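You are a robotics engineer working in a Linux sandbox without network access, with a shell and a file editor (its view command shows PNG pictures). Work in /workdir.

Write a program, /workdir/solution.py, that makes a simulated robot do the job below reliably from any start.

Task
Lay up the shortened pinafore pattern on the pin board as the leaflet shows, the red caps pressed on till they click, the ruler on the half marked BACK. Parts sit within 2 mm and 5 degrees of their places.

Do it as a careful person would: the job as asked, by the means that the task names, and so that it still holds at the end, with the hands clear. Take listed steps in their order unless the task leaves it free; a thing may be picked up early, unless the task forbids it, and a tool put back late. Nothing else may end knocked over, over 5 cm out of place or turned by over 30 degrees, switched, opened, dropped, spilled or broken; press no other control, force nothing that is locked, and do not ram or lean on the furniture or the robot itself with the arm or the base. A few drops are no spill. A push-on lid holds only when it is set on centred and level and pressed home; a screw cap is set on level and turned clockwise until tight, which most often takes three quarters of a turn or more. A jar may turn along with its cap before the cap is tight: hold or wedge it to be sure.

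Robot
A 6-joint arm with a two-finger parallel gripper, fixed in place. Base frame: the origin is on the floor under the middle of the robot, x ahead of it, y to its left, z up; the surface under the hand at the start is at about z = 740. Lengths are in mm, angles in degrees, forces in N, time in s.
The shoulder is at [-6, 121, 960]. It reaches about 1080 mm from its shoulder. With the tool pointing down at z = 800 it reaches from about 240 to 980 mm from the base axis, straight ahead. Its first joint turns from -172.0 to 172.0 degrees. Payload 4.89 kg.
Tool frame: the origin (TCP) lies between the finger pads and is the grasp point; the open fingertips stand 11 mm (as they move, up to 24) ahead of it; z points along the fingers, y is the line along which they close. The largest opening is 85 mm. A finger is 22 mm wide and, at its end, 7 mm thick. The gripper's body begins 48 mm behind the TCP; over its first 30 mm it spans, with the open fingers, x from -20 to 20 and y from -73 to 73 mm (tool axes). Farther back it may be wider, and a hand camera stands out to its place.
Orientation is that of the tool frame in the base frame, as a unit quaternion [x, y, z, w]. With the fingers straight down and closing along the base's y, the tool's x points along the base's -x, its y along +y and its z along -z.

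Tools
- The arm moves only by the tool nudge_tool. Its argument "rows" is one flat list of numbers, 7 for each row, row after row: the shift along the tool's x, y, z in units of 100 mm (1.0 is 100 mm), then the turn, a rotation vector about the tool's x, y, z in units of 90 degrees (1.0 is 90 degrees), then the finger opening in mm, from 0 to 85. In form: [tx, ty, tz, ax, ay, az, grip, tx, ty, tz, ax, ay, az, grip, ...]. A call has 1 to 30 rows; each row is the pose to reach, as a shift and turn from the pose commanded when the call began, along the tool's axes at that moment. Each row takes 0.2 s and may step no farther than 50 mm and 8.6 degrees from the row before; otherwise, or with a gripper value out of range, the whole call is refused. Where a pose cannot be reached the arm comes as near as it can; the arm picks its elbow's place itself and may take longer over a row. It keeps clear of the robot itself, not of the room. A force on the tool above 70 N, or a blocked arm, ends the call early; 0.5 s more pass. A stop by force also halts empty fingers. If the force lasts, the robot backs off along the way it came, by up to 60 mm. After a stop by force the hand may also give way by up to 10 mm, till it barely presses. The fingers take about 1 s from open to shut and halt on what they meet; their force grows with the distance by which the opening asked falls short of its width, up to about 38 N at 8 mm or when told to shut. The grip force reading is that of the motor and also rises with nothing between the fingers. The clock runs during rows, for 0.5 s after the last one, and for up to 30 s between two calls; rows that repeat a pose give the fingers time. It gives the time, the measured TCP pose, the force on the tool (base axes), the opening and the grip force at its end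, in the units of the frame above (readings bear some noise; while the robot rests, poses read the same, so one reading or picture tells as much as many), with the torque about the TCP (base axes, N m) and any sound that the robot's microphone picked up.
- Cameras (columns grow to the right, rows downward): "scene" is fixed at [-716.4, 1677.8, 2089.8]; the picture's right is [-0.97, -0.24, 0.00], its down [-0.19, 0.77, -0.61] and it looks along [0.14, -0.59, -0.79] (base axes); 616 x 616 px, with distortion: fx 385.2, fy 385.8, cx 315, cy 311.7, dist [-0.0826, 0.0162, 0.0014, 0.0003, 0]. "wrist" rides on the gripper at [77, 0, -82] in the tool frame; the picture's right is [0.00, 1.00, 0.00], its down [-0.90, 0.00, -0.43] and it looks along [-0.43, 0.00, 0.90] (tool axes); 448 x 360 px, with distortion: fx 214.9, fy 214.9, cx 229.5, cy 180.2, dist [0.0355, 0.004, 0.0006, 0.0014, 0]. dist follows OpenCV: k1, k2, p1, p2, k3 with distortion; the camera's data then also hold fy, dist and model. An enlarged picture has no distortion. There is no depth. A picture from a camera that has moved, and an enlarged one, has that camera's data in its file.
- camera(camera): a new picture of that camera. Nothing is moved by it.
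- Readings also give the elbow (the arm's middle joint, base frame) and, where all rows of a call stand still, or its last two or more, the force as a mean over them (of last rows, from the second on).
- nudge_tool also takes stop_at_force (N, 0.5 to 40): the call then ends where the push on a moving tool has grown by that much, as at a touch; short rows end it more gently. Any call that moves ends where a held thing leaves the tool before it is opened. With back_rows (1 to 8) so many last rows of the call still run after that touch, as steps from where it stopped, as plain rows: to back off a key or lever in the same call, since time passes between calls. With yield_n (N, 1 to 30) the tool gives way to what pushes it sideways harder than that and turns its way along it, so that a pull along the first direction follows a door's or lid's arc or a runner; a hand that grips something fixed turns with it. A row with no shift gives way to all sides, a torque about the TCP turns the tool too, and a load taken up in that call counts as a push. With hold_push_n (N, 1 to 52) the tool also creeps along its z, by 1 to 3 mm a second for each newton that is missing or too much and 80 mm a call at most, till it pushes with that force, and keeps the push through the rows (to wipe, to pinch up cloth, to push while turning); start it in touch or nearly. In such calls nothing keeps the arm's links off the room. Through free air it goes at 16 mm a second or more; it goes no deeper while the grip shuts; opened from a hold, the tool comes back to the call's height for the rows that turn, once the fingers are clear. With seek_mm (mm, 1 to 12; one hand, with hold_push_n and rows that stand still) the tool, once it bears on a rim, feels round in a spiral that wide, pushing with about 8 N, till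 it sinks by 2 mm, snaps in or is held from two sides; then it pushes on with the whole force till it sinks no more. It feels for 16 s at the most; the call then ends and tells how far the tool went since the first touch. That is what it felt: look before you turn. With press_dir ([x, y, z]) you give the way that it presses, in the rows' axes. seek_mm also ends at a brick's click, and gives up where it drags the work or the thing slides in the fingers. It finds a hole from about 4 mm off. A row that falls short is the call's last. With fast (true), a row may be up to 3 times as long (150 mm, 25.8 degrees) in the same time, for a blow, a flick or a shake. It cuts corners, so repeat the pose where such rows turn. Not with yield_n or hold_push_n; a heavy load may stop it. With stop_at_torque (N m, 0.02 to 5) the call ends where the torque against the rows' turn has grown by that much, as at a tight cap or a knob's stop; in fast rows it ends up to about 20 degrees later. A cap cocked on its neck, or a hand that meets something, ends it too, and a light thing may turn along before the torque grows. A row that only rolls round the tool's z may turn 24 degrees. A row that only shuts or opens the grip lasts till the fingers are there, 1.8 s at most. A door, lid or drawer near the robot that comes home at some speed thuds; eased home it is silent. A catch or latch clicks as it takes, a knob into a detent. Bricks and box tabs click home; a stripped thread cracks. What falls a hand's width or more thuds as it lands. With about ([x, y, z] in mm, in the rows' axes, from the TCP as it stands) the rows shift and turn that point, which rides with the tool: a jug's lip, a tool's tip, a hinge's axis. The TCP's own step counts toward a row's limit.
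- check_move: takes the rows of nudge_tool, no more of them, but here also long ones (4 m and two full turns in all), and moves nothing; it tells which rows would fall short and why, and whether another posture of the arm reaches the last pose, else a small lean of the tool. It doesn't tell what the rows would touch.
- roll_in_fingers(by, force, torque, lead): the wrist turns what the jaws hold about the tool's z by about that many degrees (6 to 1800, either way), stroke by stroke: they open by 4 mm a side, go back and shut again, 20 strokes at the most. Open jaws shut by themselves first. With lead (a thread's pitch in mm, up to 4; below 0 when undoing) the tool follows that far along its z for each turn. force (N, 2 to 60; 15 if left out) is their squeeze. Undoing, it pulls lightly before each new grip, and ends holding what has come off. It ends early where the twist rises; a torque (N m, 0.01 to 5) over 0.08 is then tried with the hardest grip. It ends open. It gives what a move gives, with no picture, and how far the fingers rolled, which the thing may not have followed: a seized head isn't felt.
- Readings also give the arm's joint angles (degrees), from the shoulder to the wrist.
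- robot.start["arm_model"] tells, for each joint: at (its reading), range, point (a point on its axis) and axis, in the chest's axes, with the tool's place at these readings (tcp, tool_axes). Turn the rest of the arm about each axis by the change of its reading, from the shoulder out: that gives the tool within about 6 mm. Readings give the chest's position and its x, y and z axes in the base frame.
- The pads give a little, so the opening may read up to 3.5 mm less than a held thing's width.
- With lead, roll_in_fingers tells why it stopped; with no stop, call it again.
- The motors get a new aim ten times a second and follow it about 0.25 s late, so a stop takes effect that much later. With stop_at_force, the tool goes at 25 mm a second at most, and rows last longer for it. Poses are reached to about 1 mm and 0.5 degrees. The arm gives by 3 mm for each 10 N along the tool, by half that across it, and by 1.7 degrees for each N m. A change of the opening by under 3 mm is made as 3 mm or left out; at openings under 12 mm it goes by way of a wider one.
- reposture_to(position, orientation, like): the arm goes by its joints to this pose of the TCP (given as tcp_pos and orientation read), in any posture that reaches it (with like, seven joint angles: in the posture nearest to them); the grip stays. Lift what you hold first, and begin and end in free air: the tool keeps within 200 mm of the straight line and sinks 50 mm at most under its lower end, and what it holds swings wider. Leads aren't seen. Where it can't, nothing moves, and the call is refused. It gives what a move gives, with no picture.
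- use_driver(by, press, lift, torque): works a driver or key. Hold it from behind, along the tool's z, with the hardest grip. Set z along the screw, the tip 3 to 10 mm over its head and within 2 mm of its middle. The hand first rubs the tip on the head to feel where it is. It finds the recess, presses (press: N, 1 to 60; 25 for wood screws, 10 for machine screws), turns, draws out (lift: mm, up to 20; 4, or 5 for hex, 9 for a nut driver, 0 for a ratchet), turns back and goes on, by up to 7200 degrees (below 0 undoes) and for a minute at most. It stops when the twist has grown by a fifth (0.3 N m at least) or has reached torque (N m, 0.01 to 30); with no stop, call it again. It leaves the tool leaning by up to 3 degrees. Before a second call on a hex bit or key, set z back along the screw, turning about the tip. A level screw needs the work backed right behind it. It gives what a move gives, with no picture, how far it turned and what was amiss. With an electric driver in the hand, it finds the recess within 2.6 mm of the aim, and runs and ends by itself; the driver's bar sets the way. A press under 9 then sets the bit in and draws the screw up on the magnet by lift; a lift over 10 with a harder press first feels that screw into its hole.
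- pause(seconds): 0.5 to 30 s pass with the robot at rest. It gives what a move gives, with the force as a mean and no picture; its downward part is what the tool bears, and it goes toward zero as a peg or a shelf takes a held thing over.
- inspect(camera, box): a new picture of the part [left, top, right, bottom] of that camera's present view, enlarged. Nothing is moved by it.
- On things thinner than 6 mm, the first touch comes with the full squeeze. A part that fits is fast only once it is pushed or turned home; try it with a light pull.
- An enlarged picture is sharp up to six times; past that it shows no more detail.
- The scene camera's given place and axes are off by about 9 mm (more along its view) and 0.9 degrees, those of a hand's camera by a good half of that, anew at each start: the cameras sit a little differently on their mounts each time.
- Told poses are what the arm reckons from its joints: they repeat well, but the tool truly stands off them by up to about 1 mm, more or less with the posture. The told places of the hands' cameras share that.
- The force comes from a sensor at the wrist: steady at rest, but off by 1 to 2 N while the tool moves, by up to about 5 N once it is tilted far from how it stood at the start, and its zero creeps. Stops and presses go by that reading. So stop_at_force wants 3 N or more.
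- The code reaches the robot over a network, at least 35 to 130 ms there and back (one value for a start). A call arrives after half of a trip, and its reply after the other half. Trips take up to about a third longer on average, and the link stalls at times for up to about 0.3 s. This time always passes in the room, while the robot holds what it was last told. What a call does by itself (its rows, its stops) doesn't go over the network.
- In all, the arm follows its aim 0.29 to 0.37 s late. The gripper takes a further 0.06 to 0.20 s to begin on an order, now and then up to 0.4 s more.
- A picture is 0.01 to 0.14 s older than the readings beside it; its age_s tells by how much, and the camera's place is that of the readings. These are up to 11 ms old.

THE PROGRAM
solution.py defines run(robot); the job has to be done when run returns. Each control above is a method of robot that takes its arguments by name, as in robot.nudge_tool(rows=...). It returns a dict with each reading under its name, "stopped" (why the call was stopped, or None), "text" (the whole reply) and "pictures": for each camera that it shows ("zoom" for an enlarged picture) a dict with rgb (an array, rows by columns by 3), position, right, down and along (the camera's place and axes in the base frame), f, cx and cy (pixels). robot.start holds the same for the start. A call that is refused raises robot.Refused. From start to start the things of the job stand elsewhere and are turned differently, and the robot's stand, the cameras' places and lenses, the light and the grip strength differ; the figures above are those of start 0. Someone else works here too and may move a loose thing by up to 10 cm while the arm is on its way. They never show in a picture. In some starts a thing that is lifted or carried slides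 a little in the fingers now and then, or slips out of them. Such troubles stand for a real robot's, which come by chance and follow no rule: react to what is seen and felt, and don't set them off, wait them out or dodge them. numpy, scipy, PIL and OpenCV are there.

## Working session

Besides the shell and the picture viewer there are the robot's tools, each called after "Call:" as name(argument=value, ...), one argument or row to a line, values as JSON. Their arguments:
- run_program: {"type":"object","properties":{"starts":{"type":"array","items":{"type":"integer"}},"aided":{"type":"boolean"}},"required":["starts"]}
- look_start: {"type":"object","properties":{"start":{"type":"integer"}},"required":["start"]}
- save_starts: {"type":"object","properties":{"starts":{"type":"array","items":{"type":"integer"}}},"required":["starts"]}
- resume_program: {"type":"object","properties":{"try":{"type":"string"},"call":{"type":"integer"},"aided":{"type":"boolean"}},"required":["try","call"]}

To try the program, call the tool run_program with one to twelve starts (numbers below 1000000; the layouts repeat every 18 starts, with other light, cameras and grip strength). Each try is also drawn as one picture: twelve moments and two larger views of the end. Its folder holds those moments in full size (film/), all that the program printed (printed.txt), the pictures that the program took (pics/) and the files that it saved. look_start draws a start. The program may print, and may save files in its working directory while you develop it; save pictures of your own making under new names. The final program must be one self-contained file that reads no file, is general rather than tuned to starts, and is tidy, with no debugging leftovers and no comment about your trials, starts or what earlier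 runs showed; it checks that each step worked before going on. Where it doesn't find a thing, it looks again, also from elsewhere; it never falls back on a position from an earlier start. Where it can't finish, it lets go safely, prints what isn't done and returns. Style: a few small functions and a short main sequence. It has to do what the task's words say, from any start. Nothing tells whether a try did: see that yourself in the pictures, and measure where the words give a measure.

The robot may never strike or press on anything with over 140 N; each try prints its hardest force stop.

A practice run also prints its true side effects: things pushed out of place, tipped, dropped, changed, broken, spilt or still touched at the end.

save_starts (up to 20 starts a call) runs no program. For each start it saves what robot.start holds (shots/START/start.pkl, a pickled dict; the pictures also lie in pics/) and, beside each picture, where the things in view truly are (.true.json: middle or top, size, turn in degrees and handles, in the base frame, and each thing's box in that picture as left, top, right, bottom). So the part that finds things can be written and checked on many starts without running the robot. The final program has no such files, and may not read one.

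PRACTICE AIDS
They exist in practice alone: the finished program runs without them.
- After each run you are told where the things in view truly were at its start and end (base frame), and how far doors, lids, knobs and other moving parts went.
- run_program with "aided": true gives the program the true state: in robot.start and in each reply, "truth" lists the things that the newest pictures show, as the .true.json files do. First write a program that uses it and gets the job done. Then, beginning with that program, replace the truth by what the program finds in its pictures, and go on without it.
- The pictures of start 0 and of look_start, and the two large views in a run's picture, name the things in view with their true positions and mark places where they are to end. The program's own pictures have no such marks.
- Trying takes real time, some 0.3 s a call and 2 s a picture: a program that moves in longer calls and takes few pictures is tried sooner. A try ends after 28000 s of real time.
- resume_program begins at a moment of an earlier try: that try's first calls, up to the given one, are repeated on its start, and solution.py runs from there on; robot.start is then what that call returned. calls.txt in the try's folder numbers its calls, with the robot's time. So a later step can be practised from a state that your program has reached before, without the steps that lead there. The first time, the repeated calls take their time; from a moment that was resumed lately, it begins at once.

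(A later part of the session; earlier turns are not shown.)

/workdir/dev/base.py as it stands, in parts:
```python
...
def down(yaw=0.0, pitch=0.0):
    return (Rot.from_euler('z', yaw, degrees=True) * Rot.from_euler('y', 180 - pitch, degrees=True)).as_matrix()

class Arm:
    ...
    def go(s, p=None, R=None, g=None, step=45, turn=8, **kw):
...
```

Call:
run_program(
  starts=[6],
  aided=true,
)

```text
start 6: the program ran to its end; ended at 4 s after 6 calls; force stops 0; side effects: none; picture: runs/003_start6/film.png
truly, at the start (base frame, mm): pin board middle [645.0, 260.0, 767.0], turned -90.0 degrees; back bodice template middle [711.0, 28.0, 760.0], turned -94.0 degrees; back skirt template middle [434.0, -69.0, 756.0], turned 103.0 degrees; back side strip middle [703.0, -46.0, 760.0], turned -112.0 degrees; joining bar middle [434.0, -212.0, 744.0], turned 27.0 degrees; front bodice template middle [711.0, 492.0, 760.0], turned -86.0 degrees; front skirt template middle [553.0, 507.0, 760.0], turned -93.0 degrees; front side strip middle [752.0, 629.0, 760.0], turned 143.0 degrees; joining bar middle [397.0, 565.0, 744.0], turned 169.0 degrees; seam ruler middle [705.0, -108.0, 760.0], turned -90.0 degrees; press cap middle [578.0, -219.0, 749.0], turned -37.0 degrees; press cap middle [556.0, 33.0, 758.0], turned 156.0 degrees; pattern work board middle [635.0, 260.0, 744.0], turned -90.0 degrees
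truly, at the end (base frame, mm): pin board middle [645.0, 260.0, 767.0], turned -90.0 degrees; back bodice template middle [711.0, 28.0, 760.0], turned -94.0 degrees; back skirt template middle [434.0, -69.0, 756.0], turned 103.0 degrees; back side strip middle [703.0, -46.0, 760.0], turned -112.0 degrees; joining bar middle [434.0, -212.0, 744.0], turned 27.0 degrees; front bodice template middle [711.0, 492.0, 760.0], turned -86.0 degrees; front skirt template middle [553.0, 507.0, 760.0], turned -93.0 degrees; front side strip middle [752.0, 629.0, 760.0], turned 143.0 degrees; joining bar middle [397.0, 565.0, 744.0], turned 169.0 degrees; seam ruler middle [705.0, -108.0, 760.0], turned -90.0 degrees; press cap middle [578.0, -219.0, 749.0], turned -37.0 degrees; press cap middle [556.0, 33.0, 758.0], turned 156.0 degrees; press cap middle [296.0, 597.0, 749.0], turned -51.0 degrees; press cap middle [578.0, 674.0, 749.0], turned 138.0 degrees; pattern work board middle [635.0, 260.0, 744.0], turned -90.0 degrees; pattern leaflet middle [915.0, 260.0, 873.0], turned -90.0 degrees
time: 1.4
tcp_pos: [479.8, 260.3, 1059.6]
orientation: [0.001, 1.0, -0.001, 0.0]
wrist_force: [0.0, -0.4, 0.0]
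wrist_torque: [0.07, 0.0, 0.01]
grip_width: 85.1
grasp_force: 0.0
joint angles: [16.1, -1.0, 0.0, 103.3, 102.3, 90.1, 16.2]
elbow: [51.0, 5.0, 1384.8]
joints allow a turn about the tool's z of: [160.0, -190.0]
chest position: [-0.1, -0.0, 960.0]
chest axes: [[1.0, 0.0001, 0.0], [-0.0001, 1.0, 0.0], [0.0, 0.0, 1.0]]
dict_keys(['stopped', 'text', 'time', 'tcp_pos', 'orientation', 'wrist_force', 'wrist_torque', 'grip_width', 'grasp_force', 'joint angles', 'elbow', "joints allow a turn about the tool's z of", 'chest position', 'chest axes', 'truth', 'pictures']) dict_keys([])
time: 3.3
tcp_pos: [560.1, 260.1, 1000.1]
orientation: [0.0, 0.925, -0.001, 0.38]
wrist_force: [-0.2, -0.4, 1.9]
wrist_torque: [0.07, 0.17, 0.03]
grip_width: 85.1
grasp_force: 0.0
joint angles: [19.7, 6.6, 0.0, 128.5, 178.1, 103.8, 14.3]
elbow: [104.0, 23.0, 1382.1]
joints allow a turn about the tool's z of: [160.0, -190.0]
chest position: [-0.1, -0.0, 960.0]
chest axes: [[1.0, 0.0, -0.0001], [0.0, 1.0, 0.0], [0.0001, 0.0, 1.0]]
taken
2.01 times; it has an f, cx and cy of its own
{'position': array([ 447.6,  260.6, 1003.2]), 'right': array([ 0.0035,  1.    , -0.    ]), 'down': array([ 0.337 , -0.0012,  0.9415]), 'along': array([ 0.9415, -0.0034, -0.337 ]), 'f': 431.4, 'cx': 235.1, 'cy': 238.7, 'age_s': 0.027, 'rgb': (358, 448, 3)}
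1.02 times; it has an f, cx and cy of its own
{'position': array([ 447.4,  260.6, 1003. ]), 'right': array([ 3.6e-03,  1.0e+00, -1.0e-04]), 'down': array([ 0.3366, -0.0011,  0.9416]), 'along': array([ 0.9416, -0.0033, -0.3366]), 'f': 219.4, 'cx': 226.7, 'cy': 179.6, 'age_s': 0.05, 'rgb': (358, 448, 3)}
2.83 times; it has an f, cx and cy of its own
{'position': array([-795.5, 1928.8, 1762.9]), 'right': array([-0.9801, -0.1987,  0.    ]), 'down': array([-0.1267,  0.625 , -0.7703]), 'along': array([ 0.153 , -0.7549, -0.6377]), 'f': 999.7, 'cx': 771.8, 'cy': 586.4, 'age_s': 0.059, 'rgb': (616, 616, 3)}
```

```bash
cd /workdir; ls -R runs/003_start6; cat runs/003_start6/calls.txt
```

```text
runs/003_start6:
calls.txt
film
film.png
pics
printed.txt
solution.py

runs/003_start6/film:
00_0s.png
01_0s.png
02_0s.png
03_0s.png
04_0s.png
05_0s.png
06_4s.png
07_4s.png
08_4s.png
09_4s.png
10_4s.png
11_4s.png

runs/003_start6/pics:
000_scene.json
000_scene.png
000_wrist.json
000_wrist.png
003_wrist.json
003_wrist.png
004_zoom.json
004_zoom.png
005_zoom.json
005_zoom.png
006_zoom.json
006_zoom.png
1 1.4 s nudge_tool
2 3.3 s nudge_tool
3 3.4 s camera
4 3.5 s inspect
5 3.6 s inspect
6 3.7 s inspect
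```

View /workdir/runs/003_start6/film.png

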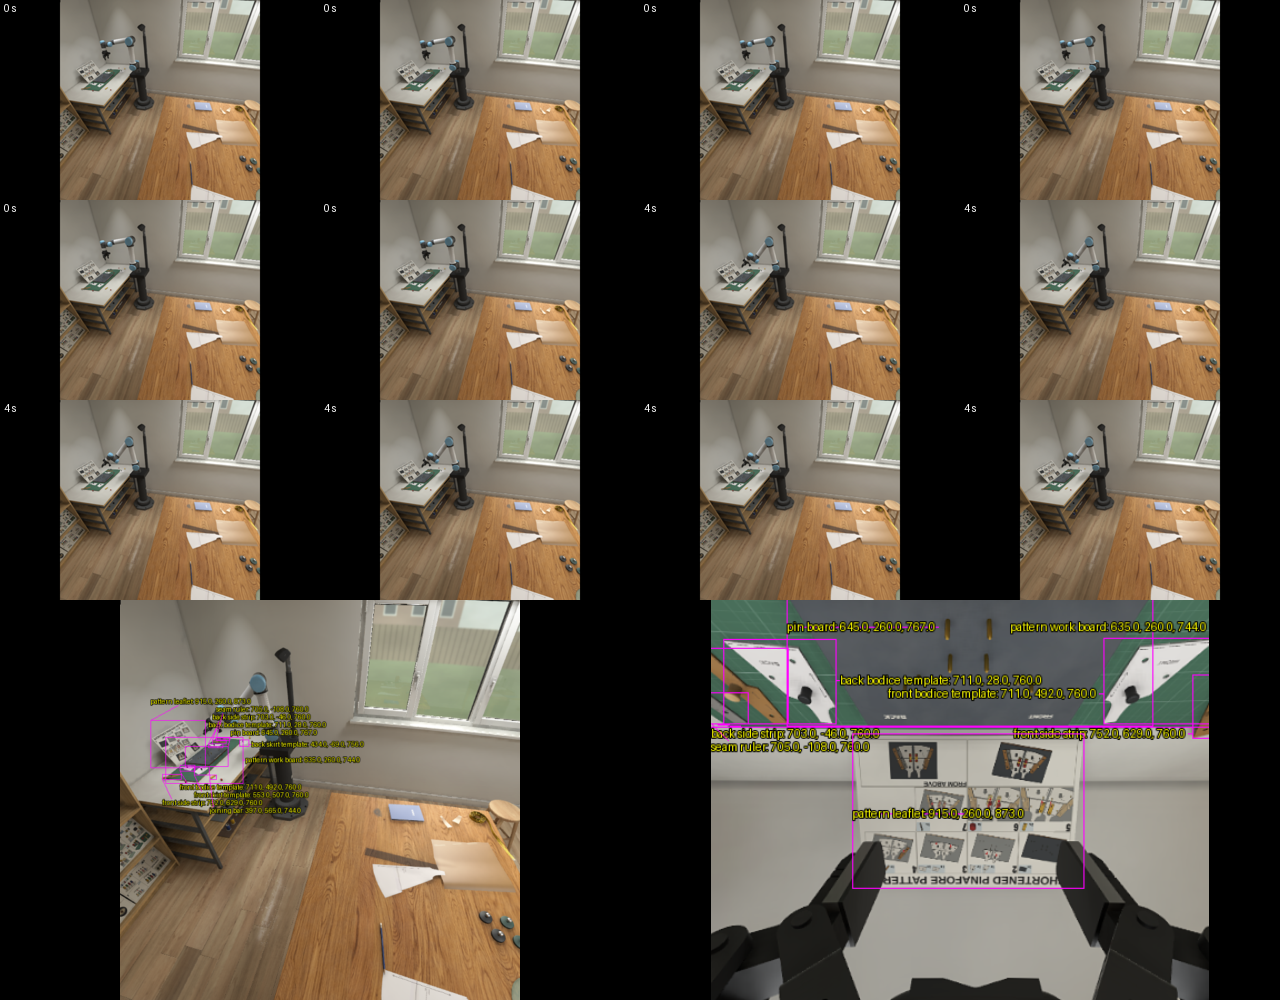

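```bash
cd /workdir; cat dev/base.py > solution.py
cat >> solution.py <<'EOF'
def proj(c, P):
    d = np.array(P, float) - c['position']
    z = d @ c['along']
    return c['cx'] + c['f'] * (d @ c['right']) / z, c['cy'] + c['f'] * (d @ c['down']) / z
def run(robot):
    a = Arm(robot)
    r = a.go([480, 260, 1060], down(0, 0))
    r = a.go([700, 260, 980], down(0, 35))
    r = robot.camera(camera='wrist')
    print([t for t in r['truth'] if 'leaf' in t['name']] if isinstance(r['truth'], list) else r['truth'])
    for j,y in enumerate([40, 110, 180]):
        for i,x in enumerate([70, 150, 230, 300]):
            r = robot.inspect(camera='wrist', box=[x, y, x+100, y+90])
EOF
```

```text
(no output)
```

Call:
run_program(
  starts=[6],
  aided=true,
)

```text
start 6: the program ran to its end; ended at 5 s after 15 calls; force stops 0; side effects: none; picture: runs/004_start6/film.png
truly, at the start (base frame, mm): pin board middle [645.0, 260.0, 767.0], turned -90.0 degrees; back bodice template middle [711.0, 28.0, 760.0], turned -94.0 degrees; back skirt template middle [434.0, -69.0, 756.0], turned 103.0 degrees; back side strip middle [703.0, -46.0, 760.0], turned -112.0 degrees; joining bar middle [434.0, -212.0, 744.0], turned 27.0 degrees; front bodice template middle [711.0, 492.0, 760.0], turned -86.0 degrees; front skirt template middle [553.0, 507.0, 760.0], turned -93.0 degrees; front side strip middle [752.0, 629.0, 760.0], turned 143.0 degrees; joining bar middle [397.0, 565.0, 744.0], turned 169.0 degrees; seam ruler middle [705.0, -108.0, 760.0], turned -90.0 degrees; press cap middle [578.0, -219.0, 749.0], turned -37.0 degrees; press cap middle [556.0, 33.0, 758.0], turned 156.0 degrees; pattern work board middle [635.0, 260.0, 744.0], turned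 -90.0 degrees
truly, at the end (base frame, mm): pin board middle [645.0, 260.0, 767.0], turned -90.0 degrees; back bodice template middle [711.0, 28.0, 760.0], turned -94.0 degrees; back skirt template middle [434.0, -69.0, 756.0], turned 103.0 degrees; back side strip middle [703.0, -46.0, 760.0], turned -112.0 degrees; front bodice template middle [711.0, 492.0, 760.0], turned -86.0 degrees; front skirt template middle [553.0, 507.0, 760.0], turned -93.0 degrees; front side strip middle [752.0, 629.0, 760.0], turned 143.0 degrees; joining bar middle [397.0, 565.0, 744.0], turned 169.0 degrees; seam ruler middle [705.0, -108.0, 760.0], turned -90.0 degrees; pattern work board middle [635.0, 260.0, 744.0], turned -90.0 degrees; pattern leaflet middle [915.0, 260.0, 873.0], turned -90.0 degrees
[{'name': 'pattern leaflet', 'centre': [915.0, 260.0, 873.0], 'size': [420.0, 193.0, 265.0], 'yaw': -90.0, 'tilt': 0, 'foot_top_z': [740.0, 1005.0]}]
```

```bash
cd /workdir; python3 -c "
import cv2,numpy as np,glob
fs=sorted(glob.glob('runs/004_start6/pics/*zoom.png'))
ims=[cv2.imread(f) for f in fs]; print([i.shape for i in ims])
m=np.vstack([np.hstack(ims[j*4:j*4+4]) for j in range(3)])
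cv2.imwrite('v.png',m[::-1,::-1])
"
```

```text
[(358, 448, 3), (358, 448, 3), (358, 448, 3), (358, 448, 3), (358, 448, 3), (358, 448, 3), (358, 448, 3), (358, 448, 3), (358, 448, 3), (358, 448, 3), (358, 448, 3), (358, 448, 3)]
```

View /workdir/v.png

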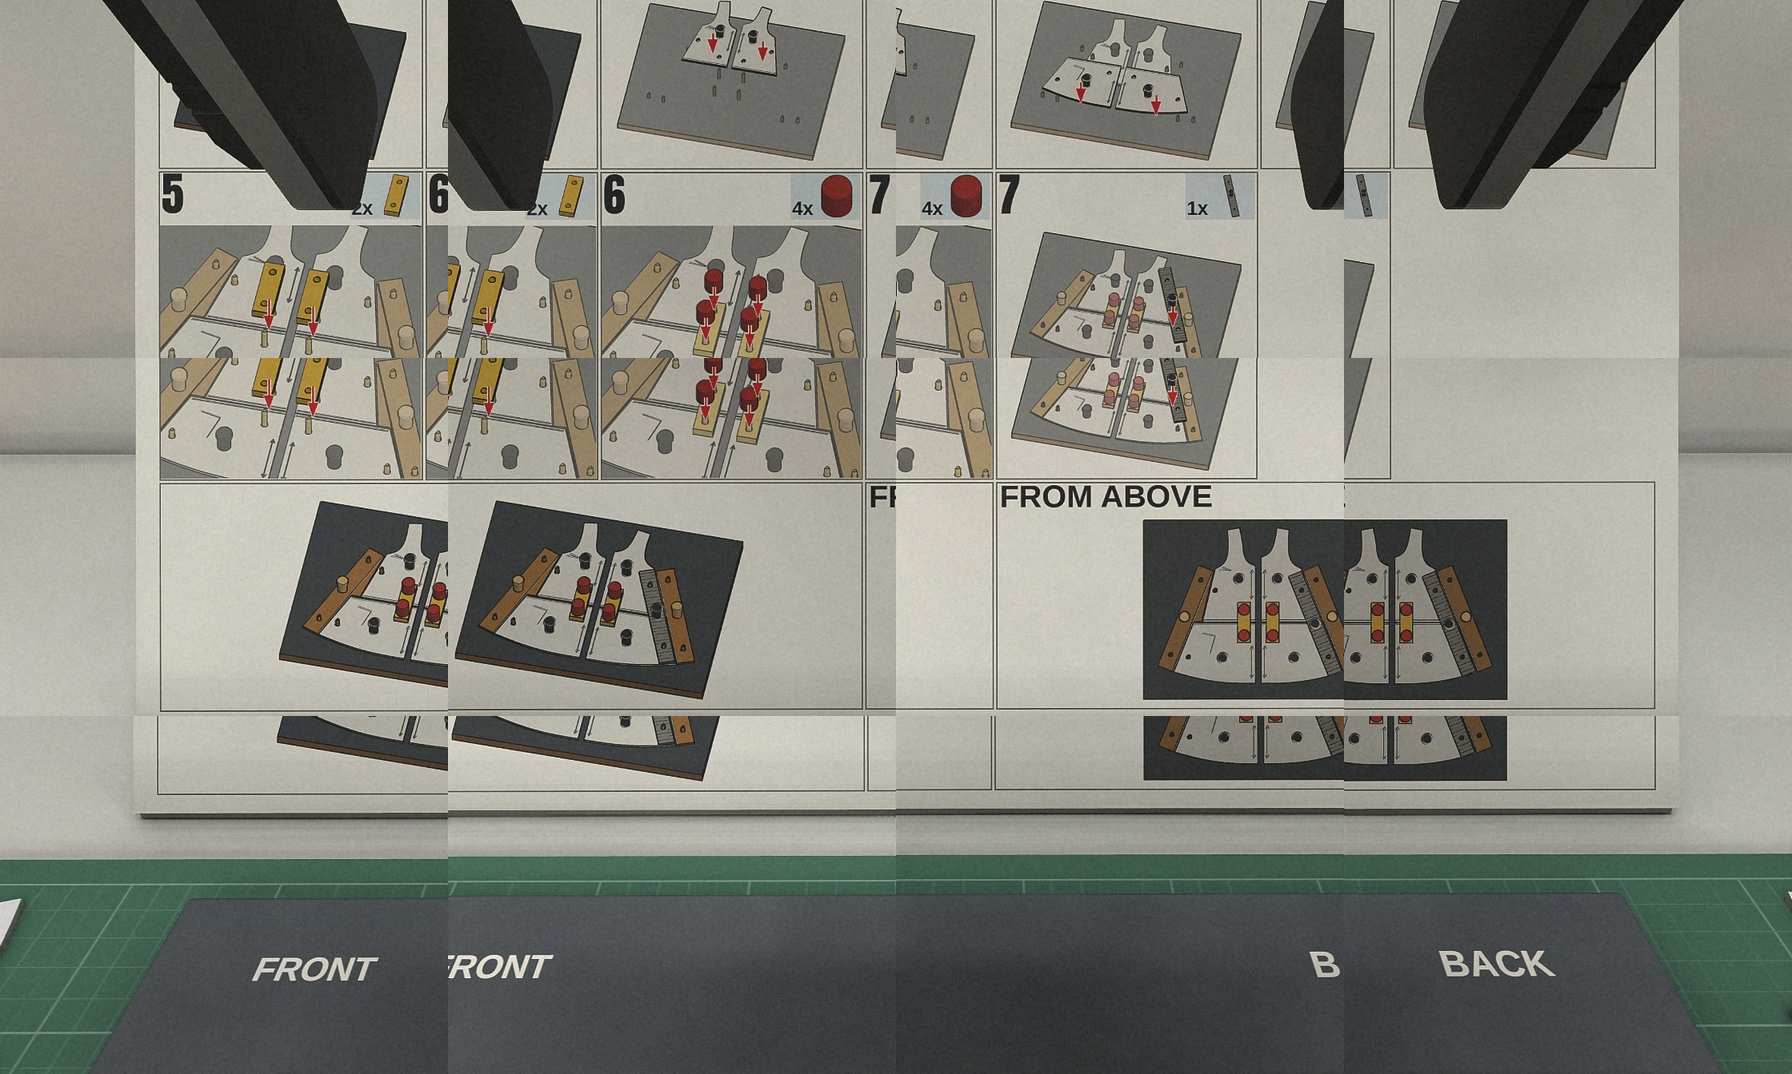

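```bash
cd /workdir; cat dev/base.py > solution.py
cat >> solution.py <<'EOF'
def proj(c, P):
    d = np.array(P, float) - c['position']
    z = d @ c['along']
    return c['cx'] + c['f'] * (d @ c['right']) / z, c['cy'] + c['f'] * (d @ c['down']) / z
def run(robot):
    a = Arm(robot)
    r = a.go([480, 260, 1060], down(0, 0))
    r = a.go([760, 260, 1080], down(0, 45))
    r = robot.camera(camera='wrist')
    for j,y in enumerate([15, 80, 145]):
        for i,x in enumerate([70, 150, 230, 310]):
            r = robot.inspect(camera='wrist', box=[x, y, x+81, y+65])
EOF
```

```text
(no output)
```

Call:
run_program(
  starts=[6],
)

```text
start 6: the program ran to its end; ended at 5 s after 15 calls; force stops 0; side effects: none; picture: runs/005_start6/film.png
truly, at the start (base frame, mm): pin board middle [645.0, 260.0, 767.0], turned -90.0 degrees; back bodice template middle [711.0, 28.0, 760.0], turned -94.0 degrees; back skirt template middle [434.0, -69.0, 756.0], turned 103.0 degrees; back side strip middle [703.0, -46.0, 760.0], turned -112.0 degrees; joining bar middle [434.0, -212.0, 744.0], turned 27.0 degrees; front bodice template middle [711.0, 492.0, 760.0], turned -86.0 degrees; front skirt template middle [553.0, 507.0, 760.0], turned -93.0 degrees; front side strip middle [752.0, 629.0, 760.0], turned 143.0 degrees; joining bar middle [397.0, 565.0, 744.0], turned 169.0 degrees; seam ruler middle [705.0, -108.0, 760.0], turned -90.0 degrees; press cap middle [578.0, -219.0, 749.0], turned -37.0 degrees; press cap middle [556.0, 33.0, 758.0], turned 156.0 degrees; pattern work board middle [635.0, 260.0, 744.0], turned -90.0 degrees
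truly, at the end (base frame, mm): pin board middle [645.0, 260.0, 767.0], turned -90.0 degrees; back bodice template middle [711.0, 28.0, 760.0], turned -94.0 degrees; back skirt template middle [434.0, -69.0, 756.0], turned 103.0 degrees; back side strip middle [703.0, -46.0, 760.0], turned -112.0 degrees; front bodice template middle [711.0, 492.0, 760.0], turned -86.0 degrees; front skirt template middle [553.0, 507.0, 760.0], turned -93.0 degrees; front side strip middle [752.0, 629.0, 760.0], turned 143.0 degrees; joining bar middle [397.0, 565.0, 744.0], turned 169.0 degrees; seam ruler middle [705.0, -108.0, 760.0], turned -90.0 degrees; pattern leaflet middle [915.0, 260.0, 873.0], turned -90.0 degrees; pattern work board middle [635.0, 260.0, 744.0], turned -90.0 degrees
```

```bash
cd /workdir; python3 -c "
import cv2,numpy as np,glob
d=sorted(glob.glob('runs/*'))[-1]
fs=sorted(glob.glob(d+'/pics/*zoom.png'))
ims=[cv2.imread(f) for f in fs]; print([i.shape for i in ims])
m=np.vstack([np.hstack(ims[j*4:j*4+4]) for j in range(3)])
cv2.imwrite('v.png',m[::-1,::-1])
"
```

```text
[(358, 448, 3), (358, 448, 3), (358, 448, 3), (358, 448, 3), (358, 448, 3), (358, 448, 3), (358, 448, 3), (358, 448, 3), (358, 448, 3), (358, 448, 3), (358, 448, 3), (358, 448, 3)]
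```

View /workdir/v.png

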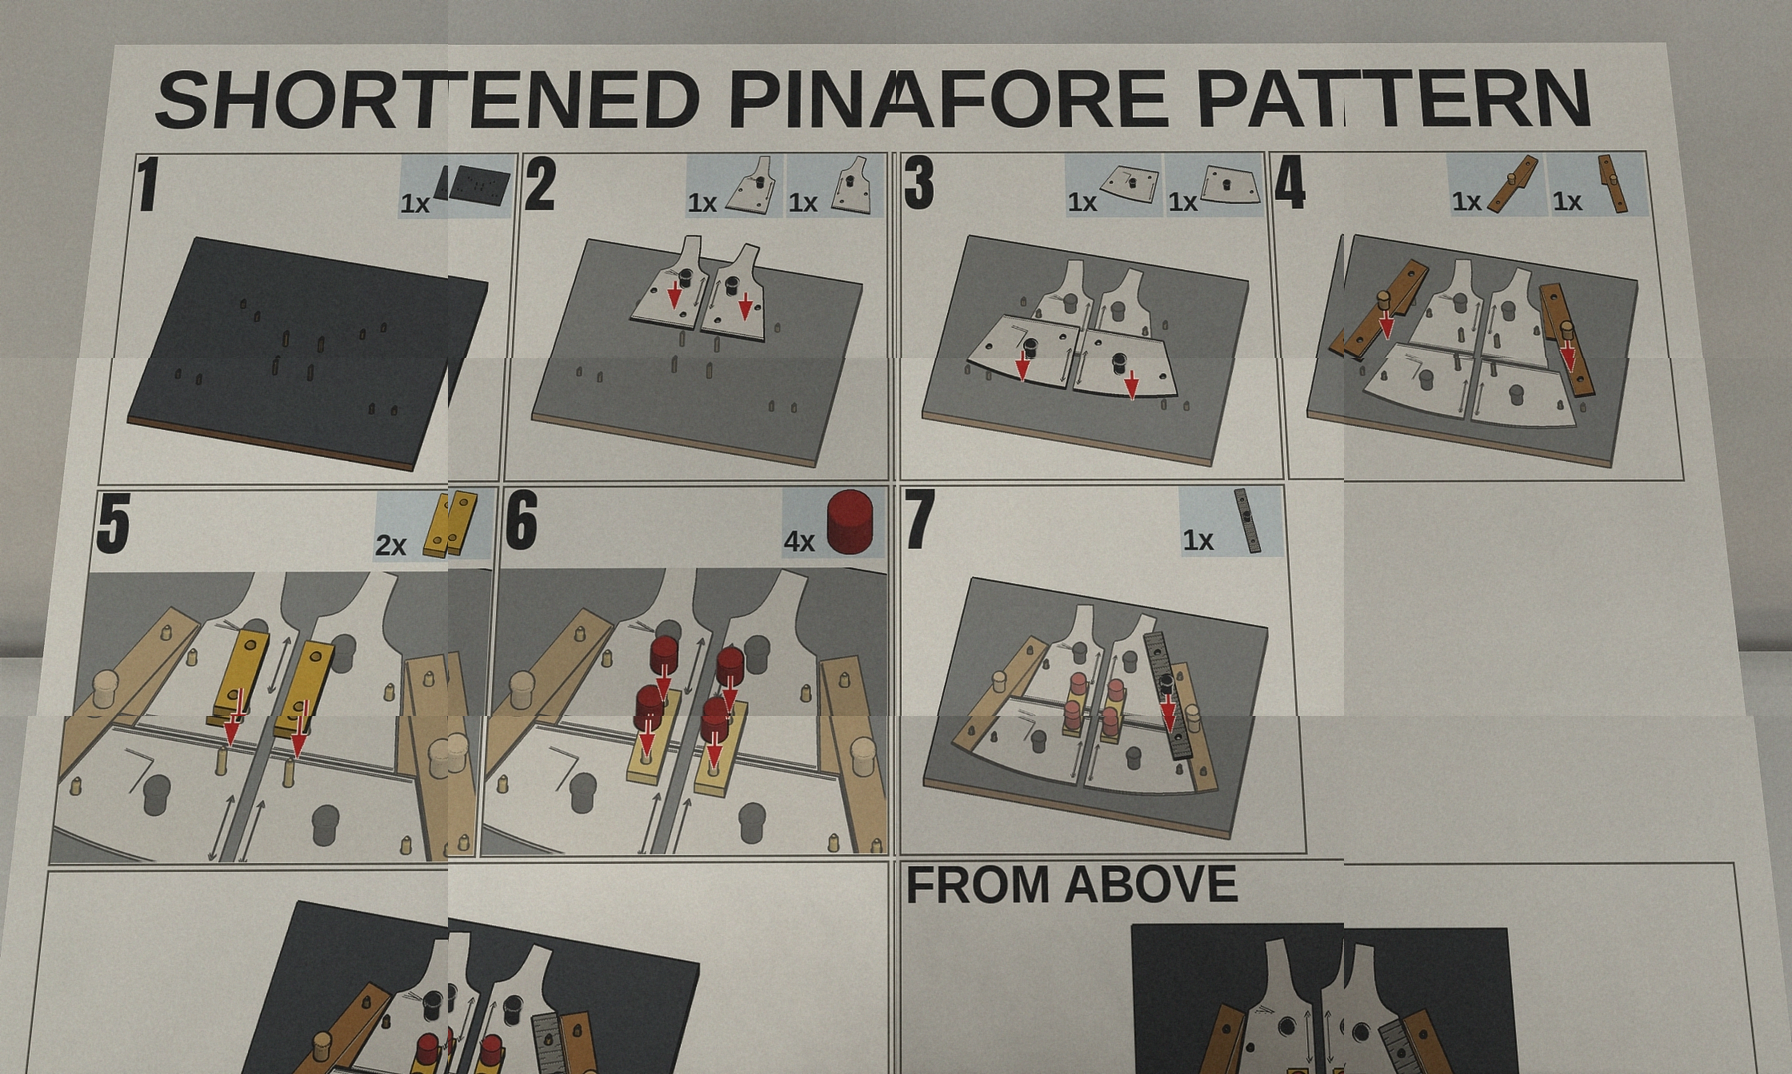

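```bash
cd /workdir; cat >> dev/base.py <<'EOF'
def proj(c, P):
    d = np.array(P, float) - c['position']
    z = d @ c['along']
    return c['cx'] + c['f'] * (d @ c['right']) / z, c['cy'] + c['f'] * (d @ c['down']) / z
CAM = np.array([77., 0, -82])
EOF
cat dev/base.py > solution.py
cat >> solution.py <<'EOF'
def run(robot):
    a = Arm(robot)
    r = a.go([480, 260, 1060], down(0, 0))
    r = a.go([790, 260, 940], down(0, 30))
    c = robot.camera(camera='wrist')['pictures']['wrist']
    for P in ([845, 360, 780], [845, 160, 780],[890,310,860],[890,210,860]):
        u, v = proj(c, P); print(u, v)
        robot.inspect(camera='wrist', box=[int(u-60), int(v-48), int(u+60), int(v+48)])
    a.go([600, 260, 1000], down(0, 0))
    R = down(0, -25.4)
    for P, h in (([645,260,759],230),([711,28,751],180),([434,-69,751],180),([703,-46,751],180),([705,-108,751],180),([434,-212,748],150),([578,-219,757],150),([711,492,751],180),([553,507,751],180),([752,629,751],180)):
        a.go(np.array(P)+[0,0,h] - R@CAM, R)
        robot.pause(seconds=0.5)
        r = robot.camera(camera='wrist')
        print(P, r['tcp_pos'], r['orientation'])
        if h==230:
            for y in (60,135,210):
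                for x in (64,144,224,304):
                    robot.inspect(camera='wrist', box=[x-6,y,x+87,y+75])
        else:
            w = 100 if h>150 else 45
            robot.inspect(camera='wrist', box=[224-int(w*1.25),180-w,224+int(w*1.25),180+w])
EOF
```

```text
(no output)
```

Call:
run_program(
  starts=[6],
  aided=true,
)

```text
start 6: the program crashed; ended at 9 s after 11 calls; force stops 0; side effects: none; picture: runs/006_start6/film.png
truly, at the start (base frame, mm): pin board middle [645.0, 260.0, 767.0], turned -90.0 degrees; back bodice template middle [711.0, 28.0, 760.0], turned -94.0 degrees; back skirt template middle [434.0, -69.0, 756.0], turned 103.0 degrees; back side strip middle [703.0, -46.0, 760.0], turned -112.0 degrees; joining bar middle [434.0, -212.0, 744.0], turned 27.0 degrees; front bodice template middle [711.0, 492.0, 760.0], turned -86.0 degrees; front skirt template middle [553.0, 507.0, 760.0], turned -93.0 degrees; front side strip middle [752.0, 629.0, 760.0], turned 143.0 degrees; joining bar middle [397.0, 565.0, 744.0], turned 169.0 degrees; seam ruler middle [705.0, -108.0, 760.0], turned -90.0 degrees; press cap middle [578.0, -219.0, 749.0], turned -37.0 degrees; press cap middle [556.0, 33.0, 758.0], turned 156.0 degrees; pattern work board middle [635.0, 260.0, 744.0], turned -90.0 degrees
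truly, at the end (base frame, mm): pin board middle [645.0, 260.0, 767.0], turned -90.0 degrees; back bodice template middle [711.0, 28.0, 760.0], turned -94.0 degrees; back skirt template middle [434.0, -69.0, 756.0], turned 103.0 degrees; back side strip middle [703.0, -46.0, 760.0], turned -112.0 degrees; front bodice template middle [711.0, 492.0, 760.0], turned -86.0 degrees; front skirt template middle [553.0, 507.0, 760.0], turned -93.0 degrees; front side strip middle [752.0, 629.0, 760.0], turned 143.0 degrees; joining bar middle [397.0, 565.0, 744.0], turned 169.0 degrees; seam ruler middle [705.0, -108.0, 760.0], turned -90.0 degrees; press cap middle [556.0, 33.0, 758.0], turned 156.0 degrees; pattern work board middle [635.0, 260.0, 744.0], turned -90.0 degrees; pattern leaflet middle [915.0, 260.0, 873.0], turned -90.0 degrees
318.1533556436974 122.18798883390821
141.25756032043557 123.22987335844064
275.8202515409636 204.1841303434493
184.15590203455443 204.59510581928265
Traceback (most recent call last):
  File "solution.py", line 44, in run
    print(P, r['tcp_pos'], r['orientation'])
             ~^^^^^^^^^^^
KeyError: 'tcp_pos'
```

```bash
cd /workdir; python3 -c "
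import cv2,numpy as np,glob
d=sorted(glob.glob('runs/*'))[-1]
fs=sorted(glob.glob(d+'/pics/*zoom.png'))
ims=[cv2.resize(cv2.imread(f),(448,358)) for f in fs]; print(len(ims))
m=np.vstack([np.hstack([cv2.resize(i[::-1,::-1],None,fx=2,fy=2,interpolation=cv2.INTER_CUBIC) for i in ims[j*2:j*2+2]]) for j in range(2)])
cv2.imwrite('v.png',m)
b=ims[4:16]
cv2.imwrite('v2.png',np.vstack([np.hstack(b[j*4:j*4+4]) for j in range(3)])[::-1,::-1])
b=ims[16:25]
cv2.imwrite('v3.png',np.vstack([np.hstack([i[::-1,::-1] for i in b[j*3:j*3+3]]) for j in range(3)]))
"
```

```text
4Traceback (most recent call last):
  File "<string>", line 9, in <module>
    cv2.imwrite('v2.png',np.vstack([np.hstack(b[j*4:j*4+4]) for j in range(3)])[::-1,::-1])
                                    ~~~~~~~~~^^^^^^^^^^^^^^
    return _nx.concatenate(arrs, 1, dtype=dtype, casting=casting)
           ~~~~~~~~~~~~~~~^^^^^^^^^^^^^^^^^^^^^^^^^^^^^^^^^^^^^^^
ValueError: need at least one array to concatenate
```

View /workdir/v.png

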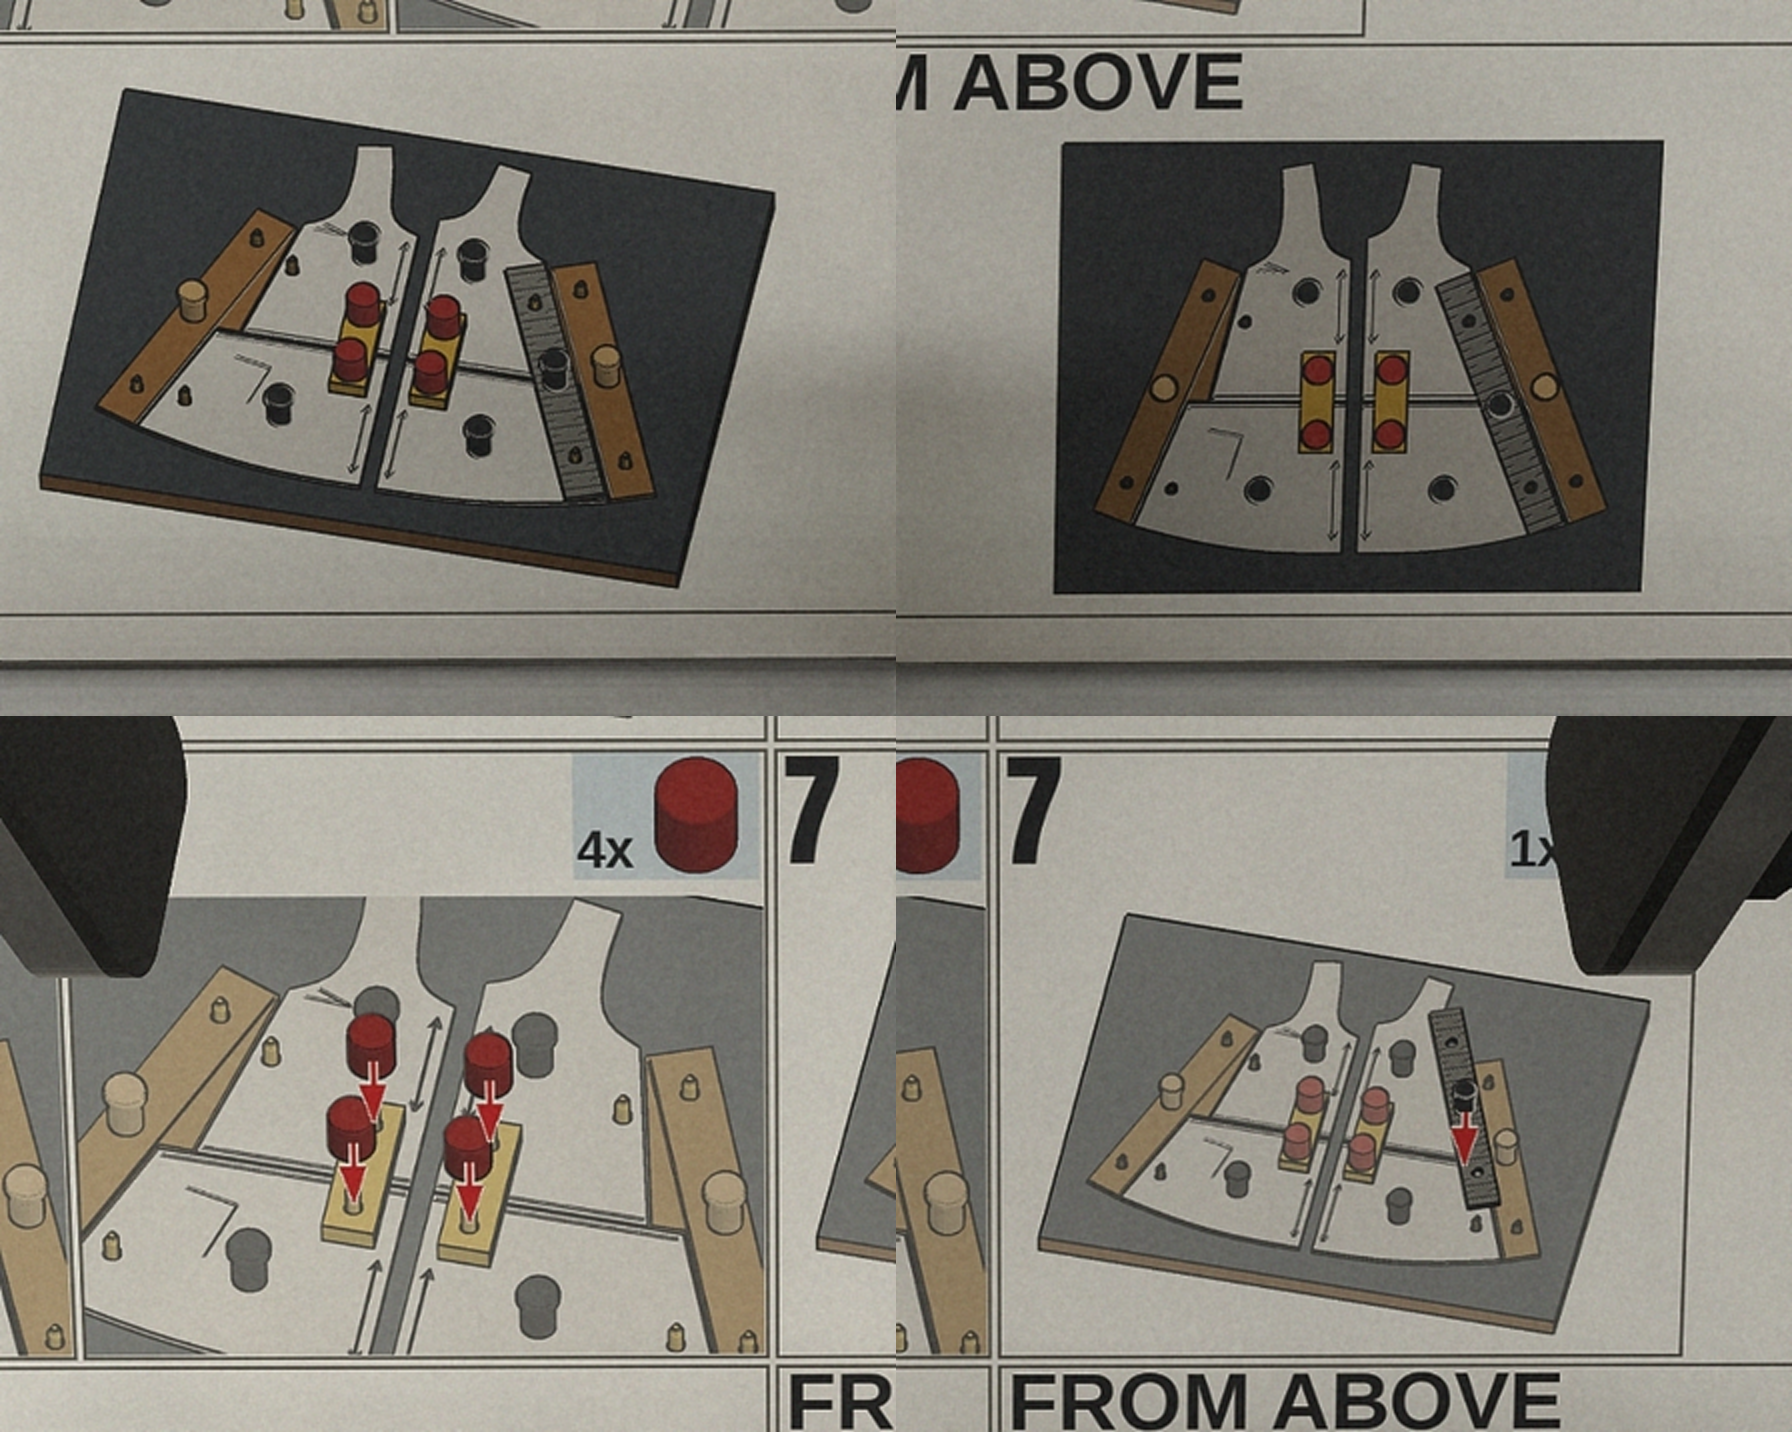

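View /workdir/v2.png

```text
The path /workdir/v2.png does not exist. Please provide a valid path.
```

View /workdir/v3.png

```text
The path /workdir/v3.png does not exist. Please provide a valid path.
```

```bash
cd /workdir; cat dev/base.py > solution.py
cat >> solution.py <<'EOF'
def run(robot):
    a = Arm(robot)
    a.go([600, 260, 1000], down(0, 0))
    R = down(0, -25.4)
    for P, h in (([645,260,759],230),([711,28,751],180),([434,-69,751],180),([703,-46,751],180),([705,-108,751],180),([434,-212,748],150),([578,-219,757],150),([711,492,751],180),([553,507,751],180),([752,629,751],180)):
        a.go(np.array(P)+[0,0,h] - R@CAM, R)
        r = robot.pause(seconds=0.5)
        print(P, r['tcp_pos'], r['orientation'])
        r = robot.camera(camera='wrist')
        if h==230:
            for y in (60,135,210):
                for x in (64,144,224,304):
                    robot.inspect(camera='wrist', box=[x-6,y,x+87,y+75])
        else:
            w = 100 if h>150 else 45
            robot.inspect(camera='wrist', box=[224-int(w*1.25),180-w,224+int(w*1.25),180+w])
EOF
```

```text
(no output)
```

Call:
run_program(
  starts=[6],
  aided=true,
)

```text
start 6: the program ran to its end; ended at 35 s after 52 calls; force stops 0; side effects: none; picture: runs/007_start6/film.png
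truly, at the start (base frame, mm): pin board middle [645.0, 260.0, 767.0], turned -90.0 degrees; back bodice template middle [711.0, 28.0, 760.0], turned -94.0 degrees; back skirt template middle [434.0, -69.0, 756.0], turned 103.0 degrees; back side strip middle [703.0, -46.0, 760.0], turned -112.0 degrees; joining bar middle [434.0, -212.0, 744.0], turned 27.0 degrees; front bodice template middle [711.0, 492.0, 760.0], turned -86.0 degrees; front skirt template middle [553.0, 507.0, 760.0], turned -93.0 degrees; front side strip middle [752.0, 629.0, 760.0], turned 143.0 degrees; joining bar middle [397.0, 565.0, 744.0], turned 169.0 degrees; seam ruler middle [705.0, -108.0, 760.0], turned -90.0 degrees; press cap middle [578.0, -219.0, 749.0], turned -37.0 degrees; press cap middle [556.0, 33.0, 758.0], turned 156.0 degrees; pattern work board middle [635.0, 260.0, 744.0], turned -90.0 degrees
truly, at the end (base frame, mm): pin board middle [645.0, 260.0, 767.0], turned -90.0 degrees; back bodice template middle [711.0, 28.0, 760.0], turned -94.0 degrees; back skirt template middle [434.0, -69.0, 756.0], turned 103.0 degrees; back side strip middle [703.0, -46.0, 760.0], turned -112.0 degrees; front bodice template middle [711.0, 492.0, 760.0], turned -86.0 degrees; front skirt template middle [553.0, 507.0, 760.0], turned -93.0 degrees; front side strip middle [752.0, 629.0, 760.0], turned 143.0 degrees; joining bar middle [397.0, 565.0, 744.0], turned 169.0 degrees; press cap middle [578.0, 674.0, 749.0], turned 138.0 degrees; pattern work board middle [635.0, 260.0, 744.0], turned -90.0 degrees; pattern leaflet middle [915.0, 260.0, 873.0], turned -90.0 degrees; goods board middle [535.0, 680.0, 504.0], turned -90.0 degrees; brown carton left bottom flap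 middle [430.0, 370.0, 508.0], turned to 0.0 degrees (shut 90.0, open 0.0)
truly, parts that move: brown carton back bottom flap turns from 90 (shut) to 0 (open) degrees: 0 at the start, 0 to 0 on the way, 0 at the end; brown carton left bottom flap turns from 90 (shut) to 0 (open) degrees: 0 at the start, 0 to 0 on the way, 0 at the end; brown carton front bottom flap turns from 90 (shut) to 0 (open) degrees: 0 at the start, 0 to 0 on the way, 0 at the end
[645, 260, 759] [679.2, 260.3, 881.1] [-0.001, 0.976, 0.001, -0.219]
[711, 28, 751] [745.1, 27.7, 823.6] [-0.001, 0.976, 0.001, -0.219]
[434, -69, 751] [468.4, -69.0, 823.5] [-0.001, 0.976, 0.001, -0.219]
[703, -46, 751] [737.0, -45.8, 823.3] [-0.001, 0.976, 0.001, -0.219]
[705, -108, 751] [739.0, -107.8, 824.2] [-0.001, 0.976, 0.001, -0.219]
[434, -212, 748] [468.3, -211.9, 791.0] [0.0, 0.976, 0.001, -0.219]
[578, -219, 757] [612.4, -218.8, 799.0] [0.0, 0.976, 0.001, -0.219]
[711, 492, 751] [739.2, 464.1, 822.6] [-0.001, 0.976, 0.001, -0.218]
[553, 507, 751] [581.4, 479.2, 822.7] [-0.001, 0.976, 0.0, -0.219]
[752, 629, 751] [688.5, 544.2, 822.5] [-0.001, 0.976, 0.002, -0.216]
```

```bash
cd /workdir; python3 -c "
import cv2,numpy as np,glob
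d=sorted(glob.glob('runs/*'))[-1]
fs=sorted(glob.glob(d+'/pics/*zoom.png'))
ims=[cv2.resize(cv2.imread(f),(448,358)) for f in fs]; print(len(ims))
b=ims[0:12]
cv2.imwrite('v2.png',np.vstack([np.hstack(b[j*4:j*4+4]) for j in range(3)])[::-1,::-1])
b=ims[12:21]
cv2.imwrite('v3.png',np.vstack([np.hstack([i[::-1,::-1] for i in b[j*3:j*3+3]]) for j in range(3)]))
"
```

```text
21
```

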